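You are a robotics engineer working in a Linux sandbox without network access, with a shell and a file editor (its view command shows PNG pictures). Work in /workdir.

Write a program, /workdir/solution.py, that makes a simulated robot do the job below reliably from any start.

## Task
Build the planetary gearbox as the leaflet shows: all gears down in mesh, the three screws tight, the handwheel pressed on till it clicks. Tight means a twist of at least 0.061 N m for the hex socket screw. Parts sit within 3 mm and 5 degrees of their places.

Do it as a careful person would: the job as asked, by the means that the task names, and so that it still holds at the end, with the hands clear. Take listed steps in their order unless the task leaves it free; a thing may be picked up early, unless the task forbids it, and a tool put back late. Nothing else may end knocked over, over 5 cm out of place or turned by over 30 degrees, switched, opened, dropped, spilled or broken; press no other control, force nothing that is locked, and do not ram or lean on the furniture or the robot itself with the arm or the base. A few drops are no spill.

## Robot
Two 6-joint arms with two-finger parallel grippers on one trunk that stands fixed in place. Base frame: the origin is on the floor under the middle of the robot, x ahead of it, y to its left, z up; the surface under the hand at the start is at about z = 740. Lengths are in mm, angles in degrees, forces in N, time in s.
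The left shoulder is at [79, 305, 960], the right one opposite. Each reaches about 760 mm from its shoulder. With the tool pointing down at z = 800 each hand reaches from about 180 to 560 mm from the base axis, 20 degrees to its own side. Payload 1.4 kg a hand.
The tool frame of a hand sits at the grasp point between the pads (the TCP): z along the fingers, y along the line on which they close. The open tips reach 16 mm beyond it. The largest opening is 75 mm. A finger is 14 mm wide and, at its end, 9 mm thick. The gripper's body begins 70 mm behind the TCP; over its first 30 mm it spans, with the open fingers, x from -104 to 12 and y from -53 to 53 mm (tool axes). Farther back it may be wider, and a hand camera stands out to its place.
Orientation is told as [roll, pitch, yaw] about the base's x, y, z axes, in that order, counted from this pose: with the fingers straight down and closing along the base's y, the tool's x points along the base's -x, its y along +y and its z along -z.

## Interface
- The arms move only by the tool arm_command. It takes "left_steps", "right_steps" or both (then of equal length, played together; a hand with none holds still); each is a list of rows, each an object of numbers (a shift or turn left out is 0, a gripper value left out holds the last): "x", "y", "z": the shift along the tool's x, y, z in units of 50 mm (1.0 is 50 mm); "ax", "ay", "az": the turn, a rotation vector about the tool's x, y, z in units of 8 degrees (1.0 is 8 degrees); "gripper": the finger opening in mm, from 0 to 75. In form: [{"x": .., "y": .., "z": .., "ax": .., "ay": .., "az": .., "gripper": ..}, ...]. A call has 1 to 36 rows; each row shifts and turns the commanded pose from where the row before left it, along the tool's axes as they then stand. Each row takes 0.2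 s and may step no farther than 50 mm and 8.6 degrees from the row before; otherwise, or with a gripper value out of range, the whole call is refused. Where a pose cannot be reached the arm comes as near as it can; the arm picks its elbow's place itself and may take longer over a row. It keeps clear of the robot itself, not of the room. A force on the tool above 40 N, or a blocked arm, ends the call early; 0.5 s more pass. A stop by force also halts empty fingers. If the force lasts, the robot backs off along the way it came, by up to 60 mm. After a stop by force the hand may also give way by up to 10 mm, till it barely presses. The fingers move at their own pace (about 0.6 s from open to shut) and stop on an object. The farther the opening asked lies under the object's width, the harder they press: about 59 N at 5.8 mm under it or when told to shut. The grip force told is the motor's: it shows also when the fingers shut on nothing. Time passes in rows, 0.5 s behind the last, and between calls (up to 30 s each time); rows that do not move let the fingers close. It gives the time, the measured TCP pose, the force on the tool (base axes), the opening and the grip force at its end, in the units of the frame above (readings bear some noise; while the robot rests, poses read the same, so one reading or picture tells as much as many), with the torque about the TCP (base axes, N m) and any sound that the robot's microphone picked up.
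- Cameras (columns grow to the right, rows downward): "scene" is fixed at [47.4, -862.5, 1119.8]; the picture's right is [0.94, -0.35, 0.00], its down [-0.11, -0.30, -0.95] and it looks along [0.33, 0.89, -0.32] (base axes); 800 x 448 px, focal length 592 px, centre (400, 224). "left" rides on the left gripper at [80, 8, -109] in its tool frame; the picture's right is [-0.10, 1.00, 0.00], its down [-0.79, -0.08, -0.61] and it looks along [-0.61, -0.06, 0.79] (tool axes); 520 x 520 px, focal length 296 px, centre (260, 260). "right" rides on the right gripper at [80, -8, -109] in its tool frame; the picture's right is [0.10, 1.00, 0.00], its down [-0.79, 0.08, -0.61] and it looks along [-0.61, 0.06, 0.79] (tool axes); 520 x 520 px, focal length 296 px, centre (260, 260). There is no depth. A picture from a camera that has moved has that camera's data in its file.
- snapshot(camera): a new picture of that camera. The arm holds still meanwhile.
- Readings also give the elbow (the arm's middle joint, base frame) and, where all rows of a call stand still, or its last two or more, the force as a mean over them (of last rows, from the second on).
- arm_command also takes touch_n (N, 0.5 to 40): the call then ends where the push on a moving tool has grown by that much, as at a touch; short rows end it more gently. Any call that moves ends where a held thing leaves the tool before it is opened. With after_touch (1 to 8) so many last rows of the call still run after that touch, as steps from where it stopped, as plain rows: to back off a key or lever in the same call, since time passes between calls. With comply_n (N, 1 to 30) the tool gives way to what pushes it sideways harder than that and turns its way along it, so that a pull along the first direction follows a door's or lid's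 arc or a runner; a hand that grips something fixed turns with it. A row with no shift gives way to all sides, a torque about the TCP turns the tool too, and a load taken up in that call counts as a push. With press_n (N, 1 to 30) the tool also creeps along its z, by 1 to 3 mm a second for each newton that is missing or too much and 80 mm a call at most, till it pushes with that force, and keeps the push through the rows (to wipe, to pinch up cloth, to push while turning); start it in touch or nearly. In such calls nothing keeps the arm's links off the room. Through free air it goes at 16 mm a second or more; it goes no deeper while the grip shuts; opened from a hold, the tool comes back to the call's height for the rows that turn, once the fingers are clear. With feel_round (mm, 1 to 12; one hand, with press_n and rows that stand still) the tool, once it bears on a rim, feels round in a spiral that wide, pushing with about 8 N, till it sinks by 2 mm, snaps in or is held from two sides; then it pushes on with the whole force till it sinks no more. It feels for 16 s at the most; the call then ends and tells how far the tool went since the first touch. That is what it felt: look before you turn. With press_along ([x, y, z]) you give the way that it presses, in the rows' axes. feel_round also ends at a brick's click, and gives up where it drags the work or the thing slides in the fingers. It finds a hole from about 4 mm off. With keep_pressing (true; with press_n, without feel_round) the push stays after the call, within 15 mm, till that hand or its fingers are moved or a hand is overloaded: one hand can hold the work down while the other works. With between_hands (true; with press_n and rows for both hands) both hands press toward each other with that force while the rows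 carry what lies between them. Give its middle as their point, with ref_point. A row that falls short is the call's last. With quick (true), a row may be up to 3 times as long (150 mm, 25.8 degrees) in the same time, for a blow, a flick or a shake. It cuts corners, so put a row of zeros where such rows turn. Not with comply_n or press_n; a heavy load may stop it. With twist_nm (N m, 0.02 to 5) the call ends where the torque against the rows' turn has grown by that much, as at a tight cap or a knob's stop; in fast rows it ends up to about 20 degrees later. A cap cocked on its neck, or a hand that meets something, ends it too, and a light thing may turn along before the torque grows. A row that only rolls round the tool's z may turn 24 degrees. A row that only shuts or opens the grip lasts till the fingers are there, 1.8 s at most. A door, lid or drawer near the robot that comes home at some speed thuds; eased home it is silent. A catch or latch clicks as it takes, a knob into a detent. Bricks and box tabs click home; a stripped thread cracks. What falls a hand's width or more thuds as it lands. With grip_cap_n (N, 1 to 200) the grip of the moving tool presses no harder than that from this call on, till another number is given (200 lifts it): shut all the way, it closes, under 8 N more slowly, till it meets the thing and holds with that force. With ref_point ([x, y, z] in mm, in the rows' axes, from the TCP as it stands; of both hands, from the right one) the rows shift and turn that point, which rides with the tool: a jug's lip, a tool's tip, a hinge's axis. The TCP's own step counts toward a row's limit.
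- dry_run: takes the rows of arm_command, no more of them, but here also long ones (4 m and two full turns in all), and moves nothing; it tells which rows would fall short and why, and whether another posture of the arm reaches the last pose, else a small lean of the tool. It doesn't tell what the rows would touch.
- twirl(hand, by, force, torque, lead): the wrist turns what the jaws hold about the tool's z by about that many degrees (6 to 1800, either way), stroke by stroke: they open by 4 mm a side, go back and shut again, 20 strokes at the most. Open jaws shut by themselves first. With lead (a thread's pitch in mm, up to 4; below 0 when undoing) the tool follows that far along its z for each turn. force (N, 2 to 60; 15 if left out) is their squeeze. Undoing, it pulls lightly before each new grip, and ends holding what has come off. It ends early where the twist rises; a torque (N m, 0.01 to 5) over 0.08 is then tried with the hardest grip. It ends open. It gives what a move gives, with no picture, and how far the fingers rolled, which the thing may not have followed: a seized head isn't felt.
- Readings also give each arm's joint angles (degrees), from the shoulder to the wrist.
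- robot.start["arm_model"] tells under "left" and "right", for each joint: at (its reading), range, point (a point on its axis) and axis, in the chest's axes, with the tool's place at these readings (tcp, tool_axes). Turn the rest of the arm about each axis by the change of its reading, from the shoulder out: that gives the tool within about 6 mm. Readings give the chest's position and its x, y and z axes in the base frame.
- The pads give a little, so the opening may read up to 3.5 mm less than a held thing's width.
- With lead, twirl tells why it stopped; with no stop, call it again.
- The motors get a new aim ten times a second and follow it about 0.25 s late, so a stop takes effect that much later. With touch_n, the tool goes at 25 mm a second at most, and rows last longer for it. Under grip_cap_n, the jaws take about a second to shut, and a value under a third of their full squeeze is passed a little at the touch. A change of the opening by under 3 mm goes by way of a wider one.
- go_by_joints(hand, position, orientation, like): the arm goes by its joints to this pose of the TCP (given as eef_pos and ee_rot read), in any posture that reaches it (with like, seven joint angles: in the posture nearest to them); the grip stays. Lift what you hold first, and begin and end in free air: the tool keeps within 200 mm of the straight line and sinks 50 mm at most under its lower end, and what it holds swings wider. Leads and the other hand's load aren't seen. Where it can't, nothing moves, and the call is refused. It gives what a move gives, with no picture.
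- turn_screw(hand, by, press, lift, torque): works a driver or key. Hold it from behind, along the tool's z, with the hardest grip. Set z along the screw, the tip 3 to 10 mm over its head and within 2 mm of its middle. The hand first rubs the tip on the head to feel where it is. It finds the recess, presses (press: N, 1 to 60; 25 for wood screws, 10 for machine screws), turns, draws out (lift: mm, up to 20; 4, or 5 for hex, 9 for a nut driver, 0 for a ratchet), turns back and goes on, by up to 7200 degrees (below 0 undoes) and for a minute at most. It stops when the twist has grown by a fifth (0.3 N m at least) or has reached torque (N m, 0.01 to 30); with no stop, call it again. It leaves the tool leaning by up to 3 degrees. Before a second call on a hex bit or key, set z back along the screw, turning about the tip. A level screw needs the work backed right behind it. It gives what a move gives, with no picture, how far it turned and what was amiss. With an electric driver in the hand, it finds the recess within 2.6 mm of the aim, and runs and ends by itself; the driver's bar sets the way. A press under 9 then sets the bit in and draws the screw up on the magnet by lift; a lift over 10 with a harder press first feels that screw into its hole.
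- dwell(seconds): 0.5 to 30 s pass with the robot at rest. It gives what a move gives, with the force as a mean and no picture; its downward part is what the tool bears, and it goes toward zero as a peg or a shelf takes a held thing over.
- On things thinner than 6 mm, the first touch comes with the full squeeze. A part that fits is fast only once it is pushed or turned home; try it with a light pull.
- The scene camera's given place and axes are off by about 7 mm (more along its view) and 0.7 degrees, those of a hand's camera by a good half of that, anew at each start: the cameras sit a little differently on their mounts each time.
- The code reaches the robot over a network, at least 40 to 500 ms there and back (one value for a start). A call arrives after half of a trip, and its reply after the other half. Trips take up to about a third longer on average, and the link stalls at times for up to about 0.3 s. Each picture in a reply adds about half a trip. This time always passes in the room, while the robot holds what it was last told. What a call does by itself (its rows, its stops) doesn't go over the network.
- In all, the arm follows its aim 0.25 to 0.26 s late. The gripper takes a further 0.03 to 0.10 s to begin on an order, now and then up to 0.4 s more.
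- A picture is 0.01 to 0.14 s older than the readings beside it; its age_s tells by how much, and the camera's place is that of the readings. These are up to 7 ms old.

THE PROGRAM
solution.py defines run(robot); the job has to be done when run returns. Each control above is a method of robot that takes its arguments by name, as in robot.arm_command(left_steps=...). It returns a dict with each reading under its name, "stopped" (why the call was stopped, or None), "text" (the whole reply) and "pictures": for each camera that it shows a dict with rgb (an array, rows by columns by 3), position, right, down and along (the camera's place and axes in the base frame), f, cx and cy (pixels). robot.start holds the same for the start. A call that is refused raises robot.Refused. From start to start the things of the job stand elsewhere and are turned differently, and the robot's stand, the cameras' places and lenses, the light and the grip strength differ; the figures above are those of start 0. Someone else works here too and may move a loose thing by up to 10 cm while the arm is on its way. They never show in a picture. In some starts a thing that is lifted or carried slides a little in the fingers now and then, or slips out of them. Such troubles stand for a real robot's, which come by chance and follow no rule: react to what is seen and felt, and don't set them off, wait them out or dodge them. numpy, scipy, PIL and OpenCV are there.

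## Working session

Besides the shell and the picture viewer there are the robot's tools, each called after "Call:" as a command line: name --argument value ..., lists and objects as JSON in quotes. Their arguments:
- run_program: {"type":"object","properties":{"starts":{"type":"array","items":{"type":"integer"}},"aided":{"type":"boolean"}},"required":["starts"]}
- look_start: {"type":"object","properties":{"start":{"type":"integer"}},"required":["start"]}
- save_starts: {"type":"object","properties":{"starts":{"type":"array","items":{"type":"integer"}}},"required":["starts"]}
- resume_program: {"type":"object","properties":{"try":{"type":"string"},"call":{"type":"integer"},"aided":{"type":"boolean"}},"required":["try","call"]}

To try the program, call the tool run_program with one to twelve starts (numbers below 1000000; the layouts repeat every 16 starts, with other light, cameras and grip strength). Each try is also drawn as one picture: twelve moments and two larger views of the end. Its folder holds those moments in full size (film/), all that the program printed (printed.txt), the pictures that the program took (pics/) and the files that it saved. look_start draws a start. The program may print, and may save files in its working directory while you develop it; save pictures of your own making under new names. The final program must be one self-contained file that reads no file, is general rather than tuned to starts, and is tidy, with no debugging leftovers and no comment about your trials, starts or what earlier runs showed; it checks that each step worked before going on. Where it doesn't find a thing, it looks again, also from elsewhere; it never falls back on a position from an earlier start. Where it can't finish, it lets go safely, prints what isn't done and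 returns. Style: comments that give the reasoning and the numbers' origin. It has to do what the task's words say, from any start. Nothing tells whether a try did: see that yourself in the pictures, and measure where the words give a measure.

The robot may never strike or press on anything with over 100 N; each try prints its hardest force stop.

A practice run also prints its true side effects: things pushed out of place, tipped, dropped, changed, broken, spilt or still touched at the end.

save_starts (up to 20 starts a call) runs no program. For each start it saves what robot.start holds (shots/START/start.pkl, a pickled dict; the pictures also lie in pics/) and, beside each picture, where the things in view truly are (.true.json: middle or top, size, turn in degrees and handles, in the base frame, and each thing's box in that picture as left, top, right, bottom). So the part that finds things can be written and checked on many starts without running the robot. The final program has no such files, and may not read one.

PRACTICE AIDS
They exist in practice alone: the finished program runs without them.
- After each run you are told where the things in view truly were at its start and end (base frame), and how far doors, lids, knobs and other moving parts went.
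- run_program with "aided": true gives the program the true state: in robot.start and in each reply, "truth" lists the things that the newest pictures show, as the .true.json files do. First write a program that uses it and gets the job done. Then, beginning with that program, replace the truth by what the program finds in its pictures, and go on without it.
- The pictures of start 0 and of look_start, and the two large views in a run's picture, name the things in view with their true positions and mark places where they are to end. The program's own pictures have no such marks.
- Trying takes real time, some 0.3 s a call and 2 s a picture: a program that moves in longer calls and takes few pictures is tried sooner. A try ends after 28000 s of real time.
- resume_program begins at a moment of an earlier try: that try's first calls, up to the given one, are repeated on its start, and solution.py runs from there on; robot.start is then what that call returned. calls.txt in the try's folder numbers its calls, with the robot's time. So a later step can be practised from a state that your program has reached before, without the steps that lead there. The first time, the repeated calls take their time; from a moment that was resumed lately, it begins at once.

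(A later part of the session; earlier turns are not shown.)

```bash
cd /workdir; sed -n 260,564p src/65_work.py
```

```text
    # ------------------------------------------------------------ building

    def sighted(self, view, thing, reach):
        """A built part's pose as this view shows it, in the base's frame."""
        pose = self.base @ thing.pose
        hidden = view.hand.load(view.tool)
        for other in self.built:
            place = self.base @ other.pose
            if other is not thing and other.kind is not BEARING and thing.kind in (SUN, PLANET) and (
                    other.kind is RING or flat(place.p - view.camera.p) < flat(pose.p - view.camera.p)):
                hidden = hidden + other.kind.solids(place)
        seen = thing.kind.fit(view, pose, reach, hidden)
        local = self.base.inverse() @ seen
        local.score, local.share = seen.score, seen.share
        snap(view, "after", thing.kind, seen) if reach > 3 else 0
        note(" built" if reach > 3 else "   gear", thing.kind.name, rz(self.base.yaw - view.tool.yaw - 180) @ (local.p - thing.pose.p), wrap(local.yaw - thing.pose.yaw, thing.kind.period or 1), seen.score, seen.share)
        return local

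    def see_gears(self, view):
        """Note how the teeth stand. The gears turn together, so each one that shows tells it for all."""
        total = 0.02 * polar(1, self.mesh * 18)         # a tooth's pitch counts as a full turn here
        for gear in [] if self.placed(RING) else self.placed(SUN) + self.placed(PLANET):
            seen = self.sighted(view, gear, 1.5)
            # A planet turns 12/18 as far as the sun, the other way; a tooth of the sun meets its gap.
            mesh = seen.yaw if gear.kind is PLANET else 10 - seen.yaw * 12 / 18
            total = total + polar(seen.share ** 3 * (seen.score > 0.75), mesh * 18)
            note("     mesh", wrap(mesh, 20))
        self.mesh = heading(total) / 18

    def approach(self, hand):
        """Carry the held part over its seat, which is told in the base's frame."""
        kind = hand.thing.kind
        for _ in range(3):
            seat = self.best_seat(hand, self.room(hand.thing), kind, hand.hold)[1]
            if seat is None:
                raise Trouble(f"the hand does not reach the seat of the {kind.name}")
            seat, before = self.base.inverse() @ seat, self.base
            self.travel(hand, (self.base @ Pose([*seat.p[:2], HEIGHTS[kind][2] + 36], seat.R)) @ hand.hold)
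            view = hand.look()
            self.see_held(view)
            if not self.see_base(view, 6):
                hand.go(within_reach(hand, hand.pose.moved(UP * 70)), rest=2)
                if not self.find_base([view, hand.look()]):
                    raise Trouble("the base is not where it was")
            elif flat(self.base.p - before.p) < 12:
                self.see_gears(view)
                return seat
        raise Trouble("the base does not stay in its place")

    def insert(self, hand):
        """Lower the held part onto a seat, and tell that seat."""
        kind, seat, aside = hand.thing.kind, self.approach(hand), np.zeros(3)
        rest, entry, first = HEIGHTS[kind]
        down, clashes = rest + np.clip((entry - rest) / 2, 2.5, 5), 0
        # A planet that comes down too near the sun lands on it, so it is better off a little too far out.
        outward, away = seat.p * [1, 1, 0] / POST_CIRCLE * (kind is PLANET), 0.4

        def tool(height):
            meshed = nearest_alike(kind, self.seats(kind)[0], seat.yaw) @ Pose([0, 0, 0], rz(TOOTH_SEARCH[clashes] * kind.period))
            return self.base @ Pose([*seat.p[:2], height], meshed.R) @ hand.hold

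        def part():
            return self.base.inverse() @ hand.part

        def check(held):
            view = hand.look()
            if held:
                self.see_held(view)
            snap(view, "tried", kind, hand.part) if not held else 0
            self.see_base(view, 3)
            self.see_gears(view)
        # A trial run stops just short of the work: it shows how the joints trail there.
        hand.descend(tool(first + (9 if kind is SCREW else 4)))
        check(True)
        note(" @ trial", where(self, hand, seat), hand.trail)
        hand.heard = ""
        for along, across in SEARCH:
            dither = rz(hand.pose.yaw + 180) @ [along * (kind is not PLANET), across, 0] + self.base.R @ outward * away
            hand.descend(tool(entry).moved(aside + dither), beyond=5, height=30 + first - entry)
            note(" @ in", where(self, hand, seat), hand.force, "aside", rz(-hand.pose.yaw - 180) @ aside, along, across, away)
            for _ in range(2):
                height = part().p[2]
                hand.press(max(height - rest, 0) if height < entry - 3 else 1, PUSH)
                note(" @ on", where(self, hand, seat), hand.force)
                if not rest + 1.5 < part().p[2] < min(entry - 3, height - 1):
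                    break
            if entry == first and 0.5 < part().p[2] - first < 8:
                # Nothing stands that high: the part hangs lower than was thought, along the camera's line of sight.
                sight = hand.part.p - (hand.pose @ hand.mount).p
                hand.hold = hand.first_hold = hand.part.moved(sight * (first - 0.5 - part().p[2]) / sight[2]).inverse() @ hand.pose
                note(" @ lower", where(self, hand, seat))
            if part().p[2] > rest + 2 and (kind in (PLANET, RING) or part().p[2] < entry - 2):
                # Teeth that stand on teeth, and a part that sticks in its fit, come free when it is rocked.
                swing = 120 / max(kind.radius, 20)
                hand.swivel(hand.part.p, swing * np.array([0.5, 1, 0.5, 0, -0.5, -1, -0.5, 0]), PUSH)
                hand.press(max(part().p[2] - rest, 0) if part().p[2] < entry - 2 else 1, PUSH)
                note(" @ rocked", where(self, hand, seat), hand.force)
            if kind is HANDWHEEL and part().p[2] < entry - 3 and not hand.heard:
                hand.press(2, 2.5 * PUSH)
            if hand.heard if kind is HANDWHEEL else part().p[2] < down:
                return Pose(seat.p, rz(part().yaw) if kind is not KEEPER else seat.R)
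            level, clash = self.base.p[2], kind in (PLANET, RING) and part().p[2] > 20.5
            check(kind is not SCREW)        # the dark hole would pass for the screw's tip
            self.base = self.base.moved(UP * (level - self.base.p[2]))      # the arm bends while it pushes
            note(" @ down", where(self, hand, seat), hand.force)
            clashes += clash
            away = (away + 1.0 if away < 3 else 0.0) if clash else max(away - 0.7, -1.5)
            miss = self.base.R @ (part().p - seat.p) * [1, 1, 0] - dither
            aside = aside - 0.5 * miss * min(1.0, 2.0 / max(flat(miss), 0.1))
        raise Trouble(f"the {kind.name} did not go down")

    def insert_lying(self, hand):
        """A screw that was taken lying goes in with the hand leaning the other way."""
        screw = hand.thing
        screw.kind, hand.hold, hand.first_hold = SCREW, STOOD_UP.inverse() @ hand.hold, None
        try:
            return self.insert(hand)
        except Trouble:
            screw.kind, hand.hold, hand.first_hold = LYING, STOOD_UP @ hand.hold, None
            raise

    def add(self, kind):
        things = [thing for thing in self.loose if thing.kind is kind or (thing.kind, kind) == (LYING, SCREW)]
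        if not things:
            raise Trouble(f"a {kind.name} was not found")
        thing = min(things, key=lambda thing: (self.failures_at(thing), flat(thing.pose.p - self.base.p)))
        hand = self.fetch(thing)
        thing.pose = self.insert_lying(hand) if thing.kind is LYING else self.insert(hand)
        self.loose.remove(thing)
        self.built.append(thing)
        self.let_go(hand)
        for _ in range(3):
            view = hand.look()
            self.see_base(view)
            self.see_gears(view)
            seen = self.sighted(view, thing, 6)
            if seen.score > 0.45 and flat(seen.p - thing.pose.p) < 4.5:
                return
            hand.rise(25)
        self.built.remove(thing)
        raise Trouble(f"the {kind.name} does not show on its seat")

    # ------------------------------------------------------------ the screws

    def strokes(self, screw):
        """The hand, lean and yaws (clockwise) of the longest stroke round a screw."""
        room, place = self.room(screw), self.base.at([*screw.pose.p[:2], KEEPER_TOP - 8])
        options = []
        for hand, lean in product(self.hands, (0, 7, -7, 14, -14)):
            yaws = hand.outward(place) + np.arange(105, -106, -7.0)
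            tools = [Pose(place) @ holding(SCREW, yaw, lean) for yaw in yaws]
            free = [min(hand.spare(tool, PUSH), hand.spare(tool.moved(UP * 35))) > 4
                    and room.clearance(tool, (8, SCREW_OPENING), self.base.p[2] + KEEPER_TOP + 1) > 2 for tool in tools]
            for good, run in groupby(zip(yaws, free), lambda pair: pair[1]):
                run = [yaw for yaw, _ in run]
                if good and len(run) > 3:           # a leaning finger grips less of the head
                    worth = np.log(len(run) - 1) - (lean / 11) ** 2 - flat(place - shoulder(hand.side)) / 2000
                    options.append((worth, hand, lean, run))
        if not options:
            raise Trouble("no hand can turn a screw")
        return max(options, key=lambda option: option[0])[1:]

    def come_to_head(self, hand, screw, hold, z, beyond=0.0):
        """Bring the fingertips to height z over a screw; tells how far off they are, by a new picture."""
        def goal():
            return Pose([*self.base.at(screw.pose.p + UP * 10)[:2], z - GRIPS[SCREW].tips]) @ hold
        hand.descend(goal(), beyond, height=26)
        view = hand.look()
        snap(view, "head", SCREW, self.base @ Pose([*screw.pose.p[:2], KEEPER_TOP - 10]))
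        if not self.see_base(view, 5) and not self.find_base([view]):
            raise Trouble("the base is not where it was")
        note("  regrip" if not beyond else "  felt", rz(-hand.pose.yaw - 180) @ (hand.pose.p - goal().p), z + hand.pose.p[2] - goal().p[2] - self.base.p[2] - KEEPER_TOP, self.base.yaw, hand.force, "t", hand.reply["time_s"])
        return hand.pose.p - goal().p

    def feel_head(self, hand, screw, hold, z):
        """The height of a screw's top, felt with shut fingers near height z; pictures tell it less well."""
        hand.rise(z + TIP + 12 - hand.pose.p[2])
        hand.set_grip(0)
        for _ in range(4):
            off = self.come_to_head(hand, screw, hold, z, beyond=6)
            z += off[2] if flat(off) < 2.5 else 0
            if flat(off) < 2.5 and off[2] > -2.5:
                hand.rise(12)
                hand.set_grip(SCREW_OPENING)
                return z
        raise Trouble("a screw's head was not felt")

    def take_head(self, hand, screw, hold, z, lowest):
        """Shut the fingers on a screw's head, with their tips at about height z."""
        for _ in range(8):
            off = self.come_to_head(hand, screw, hold, z)
            if flat(off) < 1.8 and lowest - z < off[2] < 0.7:
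                hand.set_grip(SCREW_SQUEEZE)
                if hand.opening > 5:
                    return
                hand.set_grip(SCREW_OPENING)
        raise Trouble("the fingers did not get hold of a screw's head")

    def tighten(self, screw):
        """Drive a screw in with the fingers, stroke by stroke, until its head is down and it resists three times.

        The robot's own twirl lets these soft arms wander off the head, so each stroke starts from a
        fresh, checked grip. The pads slip at about twice the twist asked for, which spares the thread.
        """
        hand, lean, yaws = self.strokes(screw)
        hold, resisted = holding(SCREW, yaws[0], lean), 0
        note("== tighten", hand.name, lean, len(yaws) * 7, "t", hand.reply["time_s"])
        self.travel(hand, Pose(self.base.at([*screw.pose.p[:2], KEEPER_TOP + 25])) @ hold, 0)
        gap = max(HEAD_GAP - screw.turned * PITCH / 360, 0)
        top = self.feel_head(hand, screw, hold, self.base.p[2] + KEEPER_TOP + HEAD_HEIGHT + gap)
        home = top - gap
        for _ in range(30 + int(2500 / (yaws[0] - yaws[-1]))):
            # The tips must stay off the keeper, or the screw would pull them onto it and seem tight.
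            self.take_head(hand, screw, hold, top - HEAD_GRIP - min(top - home, 1) / 2, home - HEAD_GRIP - 1)
            free = (top - home) * 360 / PITCH - 60          # degrees that it should still turn easily
            fast = free > 60 and not resisted
            angles = np.arange(0, min(yaws[0] - yaws[-1], free if fast else 105) + 1, 7 if fast else 3)[1:]
            centre, before = self.base.at(screw.pose.p), hand.pose.yaw
            hand.swivel(centre, [0], PUSH)
            stopped = hand.swivel(centre, -angles, PUSH, twist_nm=TIGHT * (2 if fast else 1))["stopped"]
            angle = (before - hand.pose.yaw + 20) % 360 - 20
            note("   stroke", screw.turned, angle, angles[-1], "STOP" if stopped else "", hand.twist, hand.opening, hand.reply[hand.name + "_finger_force"])
            screw.turned += angle
            top = max(top - angle * PITCH / 360, home)
            resisted = resisted + 1 if stopped and hand.opening > 5 else 0
            hand.ease()
            hand.set_grip(SCREW_OPENING)
            if resisted > 2:
                top, resisted = self.feel_head(hand, screw, hold, top), 0
                note("  head", top - home)
                if top < home + 1 and screw.turned > HEAD_GAP * 360 / PITCH:
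                    screw.tight = True
                    hand.rise(30)
                    return
                top = max(top, home)
        raise Trouble("a screw did not get tight")

    # ------------------------------------------------------------ the whole

    def make_safe(self):
        """Set down what is held, and take both hands away."""
        for hand in self.hands:
            if hand.thing is not None and hand.holds():
                hand.rise(45)
                self.put_down(hand)
            elif hand.pose.p[2] < 830:
                hand.set_grip(min(hand.opening + 8, 75))
                hand.rise(45)
            hand.thing = hand.hold = None
        for hand in self.hands:
            self.park(hand)

    def persist(self, step, *arguments):
        """Do a step; when it fails, start it over from a new look at the bench."""
        for failures in range(5):
            try:
                if failures:
                    self.make_safe()
                    self.look_again(closer=failures > 1)
                return step(*arguments)
            except Trouble as trouble:
                print(f"A step failed: {trouble}.")
                note("!! trouble", trouble)
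        raise Trouble("one step failed five times")

    def build(self):
        """The leaflet's order: bearings, sun, planets, ring, keeper, screws, handwheel."""
        self.survey()
        self.persist(self.take_stock)
        for kind in PARTS:
            while len(self.placed(kind)) < kind.count:
                self.persist(self.add, kind)
            # All three screws go in before one is turned: they keep the keeper on its posts.
            for screw in self.placed(SCREW):
                if not screw.tight:
                    self.persist(self.tighten, screw)

    def withdraw(self):
        """Leave the bench with empty hands; a part for which no free place is found is set down where it hangs."""
        for _ in range(3):
            try:
                return self.make_safe()
            except Trouble as trouble:
                print(f"Clearing the hands failed: {trouble}.")
            for hand in self.hands:
                with suppress(Trouble):
                    if hand.thing is not None and hand.holds():
                        hand.press(hand.part.p[2] - TABLE, 0)
                        self.let_go(hand)

    def undone(self):
        missing = [(kind.count - len(self.placed(kind)), kind.name) for kind in PARTS]
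        slack = sum(not screw.tight for screw in self.placed(SCREW))
        return [f"{count} x {name} to put in" for count, name in missing if count] + [f"{slack} x screw to tighten"] * (slack > 0)


def run(robot):
    cv2.setNumThreads(1)            # the pictures are small; more threads only cost processor time
    job = Job(robot)
    try:
        job.build()
    except Trouble as trouble:
        print(f"Giving up: {trouble}.")
    job.withdraw()
    print("Not done: " + ", ".join(job.undone()) if job.undone() else "The gearbox is built.")
```

```bash
cd /workdir; cat src/40_hand.py src/55_grasp.py
```

```text
# ---------------------------------------------------------------- the arms
# Friction makes each joint stop short of its command (degrees, measured from the readings).
TRAIL_DOWN = np.array([0.35, 0.65, 0.35, -0.35, 0.0, 0.0])       # on a straight way down
TRAIL_UP = np.array([0.0, -0.8, -0.85, 0.6, 0.0, 0.0])
FRICTION = np.array([0.35, 0.72, 0.6, 0.47, 0.4, 0.4])           # half the difference between the two
SAG = np.array([0.0, -0.07, -0.25, 0.12, 0.0, 0.0])              # their mean
SWING_BACK = 1.0                # the first joint comes from this far aside, so that it always trails the same way
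SWING_PLAY = 0.17               # its gear's play to either side, which the readings do not show
PUSH = 4.0                      # N; enough to seat a part, and to keep the loose base from sliding
STIFFNESS = np.array([40.0, 40.0, 40.0, 10.0, 10.0, 10.0])      # N m per radian, from pressing on the bench
# The robot keeps the corners of the gripper's body and of its camera ahead of these x (found by dry runs).
BODY_CORNERS = np.array([[x, y, z] for x in (12, -104) for y in (-53, 53) for z in (-70, -100)] + [[96, 0, -122]], float)
BODY_LIMITS = np.array([174.0] * 8 + [112.0])
STAND_FRONT, STAND_TOP = 172.0, 879.0       # lower down, the stand reaches farther out toward the camera


class Hand:
    """One arm. Poses given to and by it are true ones: the readings, corrected by the calibration."""

    def __init__(self, robot, name):
        self.robot, self.name = robot, name
        self.side = 1 if name == "right" else -1
        self.offsets, self.mount = np.zeros(6), camera_mount(self.side)
        self.fingers, self.sightings = None, []
        self.gains = np.ones(3, np.float32)     # they take out its camera's colour cast
        self.thing = self.hold = None       # the part that it holds, and the tool's pose in that part's frame
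        self.first_hold = None              # that pose as the first picture showed it
        self.q, self.play, self.heard = None, 0.0, ""
        self.read(robot.start)
        self.aim = self.q.copy()            # the commanded joint angles
        self.trail = TRAIL_DOWN             # how far they lay beyond the readings after the last way down
        self.touching = False

    def read(self, reply):
        self.reply = reply
        axes = Rotation.from_euler("xyz", reply[self.name + "_ee_rot"], degrees=True).as_matrix() @ DOWN
        q = inverse(Pose(reply[self.name + "_eef_pos"], axes), self.side)
        if q is None:
            q = np.delete(reply[self.name + "_joint angles"], 2)
        if self.q is not None:
            self.play = np.clip(q[0] - self.q[0], -SWING_PLAY, SWING_PLAY)
        q[0] -= self.play
        self.q = q
        self.opening = reply[self.name + "_opening"]
        self.force = np.array(reply[self.name + "_force"])
        self.heard += str(reply.get("heard") or "")
        note("  heard", reply["heard"]) if reply.get("heard") else 0
        return reply

    def true_pose(self, q):
        return forward(q + self.offsets, self.side)

    @property
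    def pose(self):
        return self.true_pose(self.q)

    @property
    def part(self):
        """The pose of the held part."""
        return self.pose @ self.hold.inverse()

    def load(self, tool):
        """Solids that cover the held part, if any, with the tool at this pose."""
        return [] if self.thing is None else self.thing.kind.solids(tool @ self.hold.inverse(), 1)

    def holds(self):
        """Whether the part is still there; the pads give by up to 3.5 mm."""
        return self.opening > GRIPS[self.thing.kind].width - 4.5

    def joints(self, pose):
        """The readings at which the tool truly has this pose, or None."""
        q = inverse(pose, self.side)
        return None if q is None else q - self.offsets

    def spare(self, pose, push=0.0):
        """How far a pose is from being out of reach: degrees of a joint, or half the mm to the robot's stand.

        The robot judges the commanded pose, which lies well beyond the true one while the hand pushes down.
        """
        q = self.joints(pose)
        if q is None:
            return -90.0
        pushing = push and pose.p[0] < 330
        corners = forward(q + TRAIL_DOWN + self.thrust(q, push) if pushing else q, self.side).at(BODY_CORNERS)
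        gaps = [*(corners[:, 0] - BODY_LIMITS), max(corners[-1, 0] - STAND_FRONT, corners[-1, 2] - STAND_TOP)]
        return min(leeway(q), float(min(gaps)) / 2)

    def outward(self, place):
        """The yaw at which the camera lies between this place and the arm's first axis."""
        return heading(place - shoulder(self.side))

    def look(self):
        return View(self, self.robot.snapshot(camera=self.name)["pictures"][self.name])

    def send(self, aims, grip=None, **options):
        """Command these joint angles one row each, in as many calls as it takes."""
        for first in range(0, len(aims), 36):
            rows, before, last = [], self.aim, forward(self.aim, self.side)
            for aim in aims[first:first + 36]:
                pose = forward(aim, self.side)
                shift, turned = last.R.T @ (pose.p - last.p) / 50, turn_vector(last.R.T @ pose.R) / 8
                rows.append(dict(zip(("x", "y", "z", "ax", "ay", "az"), map(float, [*shift, *turned]))))
                if grip is not None:
                    rows[-1]["gripper"] = float(grip)
                last, self.aim = pose, np.array(aim)
            try:
                reply = self.read(self.robot.arm_command(**{self.name + "_steps": rows}, **options))
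            except self.robot.Refused as refusal:
                self.aim = before
                raise Trouble(f"the robot refused a move ({refusal})") from refusal
            if reply["stopped"] or "short" in reply["text"]:
                self.aim = self.q.copy()        # the robot has set its commanded pose to the measured one
                note("  cut", reply["stopped"], [line[:200] for line in reply["text"].split("\n") if "short" in line]) if not (reply["stopped"] and "twist_nm" in options) else 0
                if reply["stopped"] and "twist_nm" not in options:
                    raise Trouble(reply["stopped"])
                break
        return reply

    def jump(self, aim):
        """Command joint angles outright; rows only add to the last command, so their errors pile up."""
        pose = forward(aim, self.side)
        angles = Rotation.from_matrix(pose.R @ DOWN).as_euler("xyz", degrees=True)
        try:
            self.read(self.robot.go_by_joints(hand=self.name, position=pose.p.tolist(), orientation=angles.tolist(),
                                              like=np.insert(aim, 2, 0).tolist()))
            self.aim = np.array(aim)
        except self.robot.Refused:
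            note("jump refused", aim)
            self.send(self.rows_to(self.aim, aim, 15.0))

    def rows_to(self, start, goal, step):
        """Joint angles on the way from one set to another, at most step mm and 8 degrees apart."""
        a, b = forward(start, self.side), forward(goal, self.side)
        way = [forward(start + (goal - start) * share, self.side) for share in np.linspace(0, 1, 9)]
        length = 8 * max(np.linalg.norm(u.p - v.p) for u, v in zip(way, way[1:]))
        angle = 8 * max(np.linalg.norm(turn_vector(u.R.T @ v.R)) for u, v in zip(way, way[1:]))
        count = int(np.ceil(max(length / step, angle / 8, 1)))
        aims = []
        for share in np.arange(1, count + 1) / count:
            q = start + (goal - start) * share
            pose = forward(q, self.side)
            # Joint space never leaves the reach; short ways are made straight, long ones level.
            straight = a.p + (b.p - a.p) * share
            place = straight if flat(b.p - a.p) < 60 else np.append(pose.p[:2], straight[2])
            better = inverse(Pose(place, pose.R), self.side)
            aims.append(better if leeway(better) > 0 else q)
        return aims

    def go(self, *poses, step=30.0, grip=None, rest=1):
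        """Move through these poses; friction leaves the tool up to about 8 mm short."""
        aims = [self.aim]
        for pose in poses:
            goal = self.joints(pose)
            if leeway(goal) < -2:
                raise Trouble("a place is out of reach")
            aims += self.rows_to(aims[-1], np.clip(goal, LOWEST, HIGHEST), step)
        return self.send(aims[1:] + [aims[-1]] * rest, grip)

    def set_grip(self, opening, **options):
        return self.send([self.aim], opening, **options)

    def toward(self, q, place):
        """Joint angles like q, but with the TCP at this place; the last two joints and the pitch are kept."""
        ways = np.array([[0, 0, 0, 0, 0, 0], [1, 0, 0, 0, 0, 0], [0, 1, 0, -1, 0, 0], [0, 0, 1, -1, 0, 0]], float)
        for _ in range(5):
            places = self.true_pose(q + 0.01 * ways).p
            slopes = (places[1:] - places[0]).T * 100
            q = q + np.clip(np.linalg.lstsq(slopes, place - places[0], rcond=0.02)[0], -15, 15) @ ways[1:]
        return q

    def lifted(self, q, height):
        return self.toward(q, self.true_pose(q).p + UP * height)

    def descend(self, goal, beyond=0.0, height=32.0):
        """Come straight down to a pose, and go on beyond it unless something is in the way.

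        The joints stick and slip in short moves. Only on a long, steady way down do they trail by the
        same amount each time, so each correction is made by going up and coming down again.
        """
        wanted = self.joints(goal)
        if leeway(wanted) < 0:
            raise Trouble("a place is out of reach")
        if self.touching or self.pose.p[2] < goal.p[2] + 5:
            self.rise(goal.p[2] + height / 2 - self.pose.p[2])
        aim = self.lifted(wanted, height) - [SWING_BACK, 0, 0, 0, 0, 0]
        for joint in (4, 5):
            error = wanted[joint] - self.q[joint]
            aim[joint] = wanted[joint] + np.sign(error) * FRICTION[joint] if abs(error) > 0.4 else self.q[joint]
        self.jump(aim)
        # What the wrist's last joints still lack is made up for by the others.
        wanted[4:] = self.q[4:]
        wanted = self.toward(wanted, goal.p)
        heights = np.linspace(height, -beyond, 1 + int(np.ceil((height + beyond) / 3.5)))[1:]
        aims = [self.lifted(wanted, z) + self.trail for z in heights]
        self.send(aims + aims[-1:])
        self.touching = beyond > 0
        if not self.touching and self.pose.p[2] < goal.p[2] + 4:
            self.trail = self.trail + 0.6 * (self.aim - self.q - self.trail) * [1, 1, 1, 1, 0, 0]
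            self.trail = TRAIL_DOWN + np.clip(self.trail - TRAIL_DOWN, -0.6, 0.6)

    def thrust(self, q, force):
        """How far the command must lie beyond these joint angles to push straight down with this force."""
        levers = (self.true_pose(q).p[2] - self.true_pose(q + 0.01 * np.eye(6)).p[:, 2]) / np.radians(0.01) / 1000
        return np.degrees(force * levers / STIFFNESS)

    def press(self, depth, force):
        """Go on straight down by this depth from where the tool stands, and push there."""
        wanted = self.lifted(self.q, -depth)
        aims = self.rows_to(self.aim, wanted + self.trail + self.thrust(wanted, force), 4.0)
        self.touching = True
        return self.send(aims + aims[-1:])

    def follow(self, poses, push, **options):
        """Move through close poses with each joint's friction made up for, and push down meanwhile."""
        aims, last = [self.aim], self.q
        for pose in poses:
            q = self.joints(pose)
            if q is None:
                raise Trouble("a place is out of reach")
            lead = FRICTION * np.clip((q - last) / 0.15, -1, 1)
            aims += self.rows_to(aims[-1], q + SAG + lead + self.thrust(q, push), 20.0)
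            last = q
        self.touching = True
        return self.send(aims[1:], **options)

    def swivel(self, centre, angles, push, **options):
        """Turn the tool about the upright through a point, by each of these angles from where it stands."""
        hold = Pose(centre).inverse() @ self.pose
        return self.follow([Pose(centre, rz(angle)) @ hold for angle in angles], push, **options)

    def rise(self, height, step=10.0, grip=None):
        """Go straight up from where the tool stands."""
        level = self.q + TRAIL_UP + [self.play, 0, 0, 0, 0, 0]
        aims = self.rows_to(self.aim, level, 15.0)
        self.touching = False
        return self.send(aims + self.rows_to(level, self.lifted(level, max(height, 1)), step), grip)

    @property
    def twist(self):
        """The torque (N m) with which the work resists a clockwise turn; the wrist's friction is in it."""
        return float(self.reply[self.name + "_moment"][2])

    def ease(self):
        """Take the push off, without moving."""
        aim = self.q + 0.5 * self.trail
        return self.send(self.rows_to(self.aim, aim, 10.0))

# ---------------------------------------------------------------- grasps

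class Grip:
    """How a kind of part is held: where on the part, how wide it is there, and how high the fingertips end."""

    def __init__(self, width, tips, gap, at=0.0, ways=(0.0,), straddle=None):
        self.width, self.tips, self.at, self.ways = width, tips, at, ways
        self.opening = straddle or width + 2 * gap      # wide enough for the tips to reach the ground beside it


# at is the distance from the part's middle along its x; ways are the tool's yaws in the part's frame.
GRIPS = {
    BEARING: Grip(22, 0.5, 5),
    SUN: Grip(9.6, 16.5, 7, straddle=42),       # by the shaft: the teeth must stay free
    PLANET: Grip(39, 1.5, 6),                   # the pads close on two teeth each
    RING: Grip(10.5, 2, 7, 51.7, (90, -90)),    # by its wall; it is wider than the gripper
    KEEPER: Grip(16, 0.7, 6, 23),               # across an arm, with the hub toward the camera
    SCREW: Grip(8.5, 10.3, 7),                  # by the head
    LYING: Grip(8.5, 0.5, 7, -3.7, (0, 180)),   # by the head, so that the shank sticks out past the fingers
    HANDWHEEL: Grip(33, 1.5, 7),
}
LEANS = (0, 7, -7, 14, -14, 21, -21, 28, -28, 35, 42, 45, 48)
BUILDING_LEAN = 21              # with more, the camera sees too little of a seat
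LYING_LEAN = 42                 # with less, the gripper's body is in the way once a lying screw is upright
HOVER = 45.0


def tips_height(kind, lean):
    """How far above a part's underside the fingers end. A steep lean only moves a screw, and takes it deeper."""
    return 4.0 if kind is SCREW and lean > BUILDING_LEAN else GRIPS[kind].tips


def holding(kind, yaw, lean):
    """The tool's pose in a part's frame."""
    grip = GRIPS[kind]
    # A leaning finger ends in a corner 6.5 mm off its middle; it should meet the part 3 mm from its end, or higher.
    height = tips_height(kind, lean) + TIP * np.cos(np.radians(lean)) + 6.5 * abs(np.sin(np.radians(lean)))
    back = min(TIP - 3, (height - grip.tips - 2) / np.cos(np.radians(lean))) * np.sin(np.radians(lean))
    return Pose(polar(-back, yaw, height) + [grip.at, 0, 0], tool_axes(yaw, lean))


def alike(kind, pose):
    """All the poses in which a part looks the same."""
    return [pose @ Pose([0, 0, 0], rz(angle)) for angle in np.arange(0, 360, kind.period or 10)]


def nearest_alike(kind, pose, yaw):
    return pose @ Pose([0, 0, 0], rz(yaw - pose.yaw + wrap(pose.yaw - yaw, kind.period or 1e-3)))


def within_reach(hand, pose):
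    """High poses reach less far, so they are drawn in toward the shoulder."""
    for _ in range(25):
        if leeway(hand.joints(pose)) > 1:
            break
        pose = pose.moved(polar(-8, hand.outward(pose.p)))
    return pose


def vantage(hand, target, swing, ahead, height, lean):
    """A pose from which the camera looks at a target; as near to the wanted one as the arm gets, or None."""
    yaw = hand.outward(target) + swing
    place = target + polar(ahead, yaw, height)
    for _ in range(40):
        pose = Pose(place, tool_axes(yaw, lean))
        if hand.spare(pose) > 5:
            return pose
        if leeway(hand.joints(pose)) > 5:
            place = place + [10, 0, 0]          # too near the robot's stand
        else:
            place = place - polar(10, hand.outward(place))
            lean = min(lean + 1.5, 25)
            yaw = heading(target - place + polar(110, yaw))
    return None


def cheapest(options, cost_of):
    """The lowest total cost and its option. Options come as (known part of the cost, option)."""
    best = np.inf, None
    for known, option in sorted(options, key=lambda pair: pair[0]):
        if known >= best[0] - 0.05:
            break
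        cost = known + cost_of(option)
        if cost < best[0]:
            best = cost, option
    return best


def twist(hand, tool):
    """What it costs to have the wrist turned away from its middle."""
    return 0.4 * (wrap(tool.yaw + 180 - hand.outward(tool.p)) / 90) ** 2


def effort(hand, room, tool, openings, floor):
    """How awkward a tool pose and the way down to it are; infinite where they are not possible."""
    spare = hand.spare(tool, PUSH)
    if spare > 2:
        spare = min(spare, hand.spare(tool.moved(UP * (HOVER + 10))))
    if spare <= 2:
        return np.inf
    clear = room.clearance(tool, openings, floor)
    if clear < -1:
        return np.inf
    return 3 * ramp(spare, 14, 2) ** 2 + 6 * ramp(clear, 6, -1) ** 2


def best_pick(hand, room, thing, lean, way):
    """The least effort to take a thing with this lean, and the thing's pose that goes with it."""
    hold, grip = holding(thing.kind, way, lean), GRIPS[thing.kind]

    def cost_of(pose):
        tool = pose @ hold
        # A screw's head stands out over the board's edge, so a finger may rest on the board beside it.
        ledge = room.footing(tool, grip.opening) * (thing.kind is SCREW and lean <= BUILDING_LEAN)
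        lowest = tool.moved(UP * (ledge - tips_height(thing.kind, lean)))
        cost = effort(hand, room, lowest, (grip.width, grip.opening), pose.p[2] + ledge) + ledge / 6
        if cost < np.inf:
            cost += sum(0.7 * room.hides((tool @ hand.mount).p + UP * rise, pose) for rise in (0, HOVER))
        return cost
    return cheapest([(twist(hand, pose @ hold), pose) for pose in alike(thing.kind, thing.pose)], cost_of)


def viewpoint(hand, room, thing, tool, opening):
    """The pose nearest to this one from which the camera sees a thing past the key."""
    for swing, rise in sorted(product(range(-120, 121, 20), (0, 30, 60)), key=lambda step: abs(step[0]) + step[1]):
        pose = Pose(thing.p + UP * rise, rz(swing)) @ Pose(-thing.p) @ tool
        if not room.hides((pose @ hand.mount).p, thing) and (
                swing == rise == 0 or hand.spare(pose) > 3 and room.clearance(pose, (opening,)) > 12):
            return pose
    return tool


def best_place(hand, room, kind, seats, hold, floor=0.0):
    """The least effort to set a held part on one of these seats, and that seat as the part should lie."""
    openings = GRIPS[kind].width, GRIPS[kind].width + 7
    return cheapest([(twist(hand, pose @ hold), pose) for seat in seats for pose in alike(kind, seat)],
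                    lambda pose: effort(hand, room, pose @ hold, openings, floor))


def clear_way(hand, room, goal, opening, load=None):
    """Poses that lead the hand to a goal, as low as the things on the bench allow; load: points in the tool frame."""
    start = hand.pose
    points = gripper_points(opening)[::3]
    points = points if load is None else np.vstack([points, load])
    ways = []
    for z in range(int(min(start.p[2], goal.p[2])), 975, 15):
        way = [within_reach(hand, Pose([*pose.p[:2], max(z, pose.p[2])], pose.R)) for pose in (start, goal)]
        if min(leeway(hand.joints(pose)) for pose in way) < -2:
            continue
        aims = hand.rows_to(hand.joints(way[0]), hand.joints(way[1]), 20)
        # On its way the tool sags by up to 12 mm and cuts the corners.
        clear = min(room.gaps(hand.true_pose(q).at(points) - UP * 12).min() for q in aims)
        if clear > 12:
            return way
        ways.append((clear, way))
    if not ways or max(clear for clear, _ in ways) < 0:
        raise Trouble("there is no clear way")
    return max(ways, key=lambda way: way[0])[1]
```

```bash
cd /workdir; cat src/50_room.py; cat dev/t20.py; grep -n "def stocked" -A22 dev/off.py; grep -n "^class View" -A75 src/20_view.py | grep -n "def " 
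```

```text
# ---------------------------------------------------------------- free room

def along_line(corners, spacing):
    """Points on a chain of straight lines, at most spacing apart."""
    corners = np.array(corners, float)
    return np.vstack([np.linspace(a, b, 2 + int(np.linalg.norm(b - a) / spacing)) for a, b in zip(corners, corners[1:])])


@lru_cache(maxsize=64)
def gripper_points(*openings):
    """Points on the gripper's underside in the tool frame (from the description and from pictures)."""
    points = []
    for opening, sign in product(openings, (1, -1)):
        for tip, knee, root in ((0, 0, 0), (7, 10, 25)):
            edge = [(7, root, -53), (7, knee, -18), (6, tip, TIP), (-6, tip, TIP), (-21, tip, -1), (-62, knee, -38),
                    (-100, knee, -66)]
            points.append((along_line(edge, 5) + [0, opening / 2, 0]) * [1, sign, 1])
    for z in (-68, -100):
        points.append(along_line([(12, -50, z), (12, 50, z), (-104, 50, z), (-104, -50, z), (12, -50, z)], 10))
    points.append(along_line([(-45, -50, -68), (-45, 50, -68)], 10))
    points.append(circle(90, -150, 36) - [TCP_FROM_WRIST[0], 0, 0])                 # the wrist's motor
    for y in (-18, 0, 18):                                                          # the camera on its bar
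        points.append(along_line([(10, y / 2, -117), (64, y, -117), (80, y, -106), (96, y, -122)], 8))
    return np.vstack(points)


class Room:
    """What stands on the bench, as upright blocks with rounded corners, and the leaflets behind them."""

    def __init__(self, backdrop, base, board):
        self.backdrop, self.board = backdrop, board
        self.blocks = np.zeros((0, 8))
        self.add_base(base)
        self.add_board(board)

    def add(self, pose, top, radius=0.0, at=(0, 0), half=(0, 0), hollow=-1e3):
        """A block in the frame of a pose: a box of these half sizes, grown by radius, with a round hollow."""
        block = [*pose.at([*at, top]), np.radians(pose.yaw), *half, radius, hollow]
        self.blocks = np.vstack([self.blocks, block])

    def add_part(self, kind, pose):
        if kind is KEEPER:
            for angle in POST_ANGLES:
                self.add(pose @ Pose([0, 0, 0], rz(angle)), kind.height, 8, (23, 0), (23, 0))
        elif kind is RING:
            self.add(pose, kind.height, kind.radius, hollow=46)
        elif kind is SUN:
            self.add(pose, 14, kind.radius)
            self.add(pose, kind.height, 5)
        else:
            self.add(pose, kind.height, kind.radius)

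    def add_base(self, base):
        self.add(base, DISC_TOP, DISC_RADIUS)
        self.add(base, POST_TOP, 3)
        for angle in POST_ANGLES:
            self.add(base, POST_TOP, 4, polar(POST_CIRCLE, angle)[:2])

    def add_board(self, board):
        self.add(board, BOARD_TOP, 0, (-9, 71.5), (48, 104.5))
        self.add(board, HOLDER_TOP, 10.5)
        self.add(board, HANDLE_TOP, 0, half=(36, 10))
        for peg in PEGS:
            self.add(board, PEG_SHOULDER, 6, peg)
            self.add(board, PEG_TOP, 3.5, peg)

    def gaps(self, points, floor=0.0, filled=False):
        """Distance from each point to the nearest thing that is higher than floor; below 0 inside it."""
        blocks = self.blocks[self.blocks[:, 2] > floor + 0.5]
        x, y, top, yaw, half_x, half_y, radius, hollow = blocks.T
        hollow = hollow - 1e3 * filled
        dx, dy = points[:, :1] - x, points[:, 1:2] - y
        u = np.abs(dx * np.cos(yaw) + dy * np.sin(yaw)) - half_x
        v = np.abs(dy * np.cos(yaw) - dx * np.sin(yaw)) - half_y
        beside = np.hypot(np.maximum(u, 0), np.maximum(v, 0)) + np.minimum(np.maximum(u, v), 0) - radius
        beside, above = np.maximum(beside, hollow - np.hypot(dx, dy)), points[:, 2:] - top
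        gaps = np.hypot(np.maximum(beside, 0), np.maximum(above, 0)) + np.minimum(np.maximum(beside, above), 0)
        # The leaflets lean back by about 32 degrees from the upright.
        before = np.interp(points[:, 1], *self.backdrop) - points[:, 0]
        return np.minimum(gaps.min(1), 0.85 * before + 0.53 * (points[:, 2] - TABLE))

    def on_board(self, place, margin=0.0):
        x, y, _ = self.board.inverse().at(place)
        return BOARD_SIDES[0] + margin < x < BOARD_SIDES[1] - margin and BOARD_SIDES[2] + margin < y < BOARD_SIDES[3] - margin

    def footing(self, tool, opening):
        """The height over the bench at which open fingertips meet the ground: one may come down on the board."""
        return BOARD_TOP * any(self.on_board(tool.at([0, side * (opening / 2 + 1), TIP]), 3) for side in (1, -1))

    def hides(self, eye, thing):
        """Whether the key or its holder stands between a camera and a thing."""
        x, y, z = self.board.inverse().at(np.linspace(thing.at([0, 0, 7]), eye, 60)).T
        handle = (np.abs(x) < 42) & (np.abs(y) < 16) & (z > HANDLE_BOTTOM - 6) & (z < HANDLE_TOP + 6)
        return bool(np.any(handle | (np.hypot(x, y) < 14) & (z < HOLDER_TOP + 3)))

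    def clearance(self, tool, openings, floor=0.0):
        """How free a gripper is at this pose. Its upper parts are less well known and must keep farther off."""
        points = gripper_points(*openings)
        return float(np.min(self.gaps(tool.at(points), floor) - 5 * ramp(points[:, 2], -20, -60)))


class Bench:
    """A map of where the views show bare wood, and where the white leaflets begin behind the parts."""
    STEP, MIDDLE, HALF = 5.0, Pose([600, 0, TABLE]), 700

    def __init__(self, views):
        def laid_flat(view, mask):
            return view.from_above(mask.astype(np.float32) * view.free, self.MIDDLE, self.HALF, self.STEP)
        seen = sum(laid_flat(view, view.free) for view in views)
        self.wood = sum(laid_flat(view, view.tinted(wood)) for view in views) / np.maximum(seen, 1)
        paper = sum(laid_flat(view, view.tinted(white) > 0.9 * wood_level(view)) for view in views)
        ticks = np.arange(len(seen)) * self.STEP - self.HALF
        sheets = (paper > self.wood * seen) & (ticks + self.MIDDLE.p[0] > 400)
        sheets = cv2.morphologyEx(sheets.astype(np.uint8), cv2.MORPH_CLOSE, np.ones((7, 7)))
        sheets = cv2.morphologyEx(sheets, cv2.MORPH_OPEN, np.ones((15, 7)))         # wider than any part
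        front = np.argmax(sheets, 1)
        # A leaflet stands on the bench; pale floor beyond the bench's end has no wood before it.
        standing = sheets.any(1) & (self.wood[np.arange(len(front)), front - 8] > 0.5)
        standing = cv2.blur(standing[:, None].astype(np.float32), (1, 21))[:, 0] > 0.45
        front = np.where(standing & sheets.any(1), ticks[front] + self.MIDDLE.p[0], 1200.0)
        self.backdrop = ticks, cv2.erode(front[:, None], np.ones((5, 1)))[:, 0] - self.STEP

    def bare(self, points):
        return np.nan_to_num(sample(self.wood, (points[..., :2] - self.MIDDLE.p[:2] + self.HALF) / self.STEP))
from ev import *
import io,contextlib
from multiprocessing import Pool
def f(run):
    cv2.setNumThreads(1);out=[run]
    sol.note=lambda *a:out.append(' '.join(f'{x:.1f}' if isinstance(x,float) else str(x.round()[:2]) if isinstance(x,np.ndarray) else str(x) for x in a[1:9])) if a[0]=='==' and (a[3]=='relay' and abs(a[5])>21 or a[6]>2.5 or a[7]>2.5 or 'lying' in a[1]) else 0
    job=refined(run);job.take_stock();job.area=cv2.convexHull(np.float32([t.pose.p[:2] for t in job.loose]+[job.base.p[:2]]))
    def pick(hand,thing,lean,way):
        hand.thing=thing;hand.hold=holding(thing.kind,way,lean);return True
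    def put(hand,taker=None): spot=job.free_spot(hand.thing,hand,taker);hand.thing.pose=spot;hand.thing=None
    job.pick=pick;job.put_down=put
    for kind in PARTS:
      for _ in range(kind.count):
        t=time.time();things=[t for t in job.loose if t.kind is kind or (t.kind,kind)==(LYING,SCREW)]
        if not things: out.append('NONE '+kind.name);continue
        th=min(things,key=lambda t:flat(t.pose.p-job.base.p))
        try: hand=job.fetch(th);seat=job.base.inverse()@job.best_seat(hand,job.room(th),th.kind,hand.hold)[1];hand.thing=None
        except Trouble as e: out.append('TROUBLE '+str(e));seat=job.seats(kind)[0]
        job.loose.remove(th);job.built.append(th);th.pose=seat;th.kind=kind
        if time.time()-t>4: out.append(f'cpu {time.time()-t:.0f}')
      if kind is SCREW:
        for s in job.placed(SCREW):
            try:
                h,lean,y=job.strokes(s)
                if len(y)<22: out.append(f'strokes {h.name} {lean} {len(y)*7}')
            except Trouble as e: out.append('TROUBLE '+str(e))
    return '\n    '.join(out)
if __name__=='__main__':
    for o in Pool(2,maxtasksperchild=1).imap(f,sys.argv[1:] or RUNS): print(o,flush=True)
41:def stocked(run):
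42-    j=mkjob(f'/workdir/runs/{run}/survey.pkl');j.refine();j.bench=Bench(j.views);j.take_stock()
43-    j.area=cv2.convexHull(np.float32([t.pose.p[:2] for t in j.loose]+[j.base.p[:2]]));return j
4:57-    def __init__(self, hand, picture):
18:71-    def balance(self, gains):
21:74-    def tinted(self, tint):
26:79-    def update(self):
38:91-    def project(self, points, camera=None):
43:96-    def locate(self, pixels, z):
49:102-    def scale(self, point):
53:106-    def blank(self, mask, points):
58:111-    def free_of(self, solids):
65:118-    def shows(self, points, mask=None):
69:122-    def from_above(self, image, pose, half, step):
76:129-    def find_pattern(self, image, pose, pattern, reach, step):
```

```bash
cd /workdir; grep -nE "^(==|!!)" runs/027_start122/log.txt | cut -c1-200 | tail -22
```

```text
201:== planet [477.6 146.2 740.0] direct left 0 0.00 0.00 0.15 0.00 t 384.00
237:== planet [445.7 280.8 740.0] direct left 7 0.00 0.58 0.58 0.00 t 421.70
374:!! trouble the planet did not go down
401:== planet [429.3 239.2 740.0] direct left 0 0.00 0.48 0.49 0.00 t 631.40
534:!! trouble the planet did not go down
560:== planet [431.9 240.8 740.0] direct left 0 0.00 0.23 0.24 0.00 t 863.90
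563:!! trouble the planet is not where it was
586:== planet [487.7 239.1 740.0] direct left 0 0.00 0.23 0.23 0.00 t 960.70
729:!! trouble the planet did not go down
756:== planet [430.5 225.0 740.0] direct left 0 0.00 0.23 0.23 0.00 t 1195.00
877:== ring gear [344.6 151.4 740.0] direct left 0 0.00 0.04 0.11 0.00 t 1344.40
949:== keeper [350.0 -167.8 740.0] direct right 0 0.00 0.47 0.47 0.00 t 1414.40
984:== screw [452.3 -92.3 740.0] direct right 0 0.00 0.36 0.37 0.00 t 1474.50
1011:== screw [333.1 -243.2 740.0] direct right 0 0.00 0.36 0.36 0.00 t 1514.50
1038:== screw [389.1 -315.2 740.0] relay right 42 3.29 0.36 inf 6.11 t 1553.90
1042:== lying screw [389.2 -314.5 740.0] relay right 45 1.16 1.57 inf 4.40 t 1563.20
1054:!! trouble a place is out of reach
1079:== screw [338.1 -250.7 740.0] direct right 0 0.00 0.37 0.38 0.00 t 1667.90
1106:== tighten right 0 217 t 1728.50
1197:== tighten right 7 217 t 2004.00
1280:== tighten left 0 217 t 1667.90
1363:== handwheel [577.4 -233.9 740.0] direct right 0 0.53 0.14 0.68 0.31 t 2515.90
```

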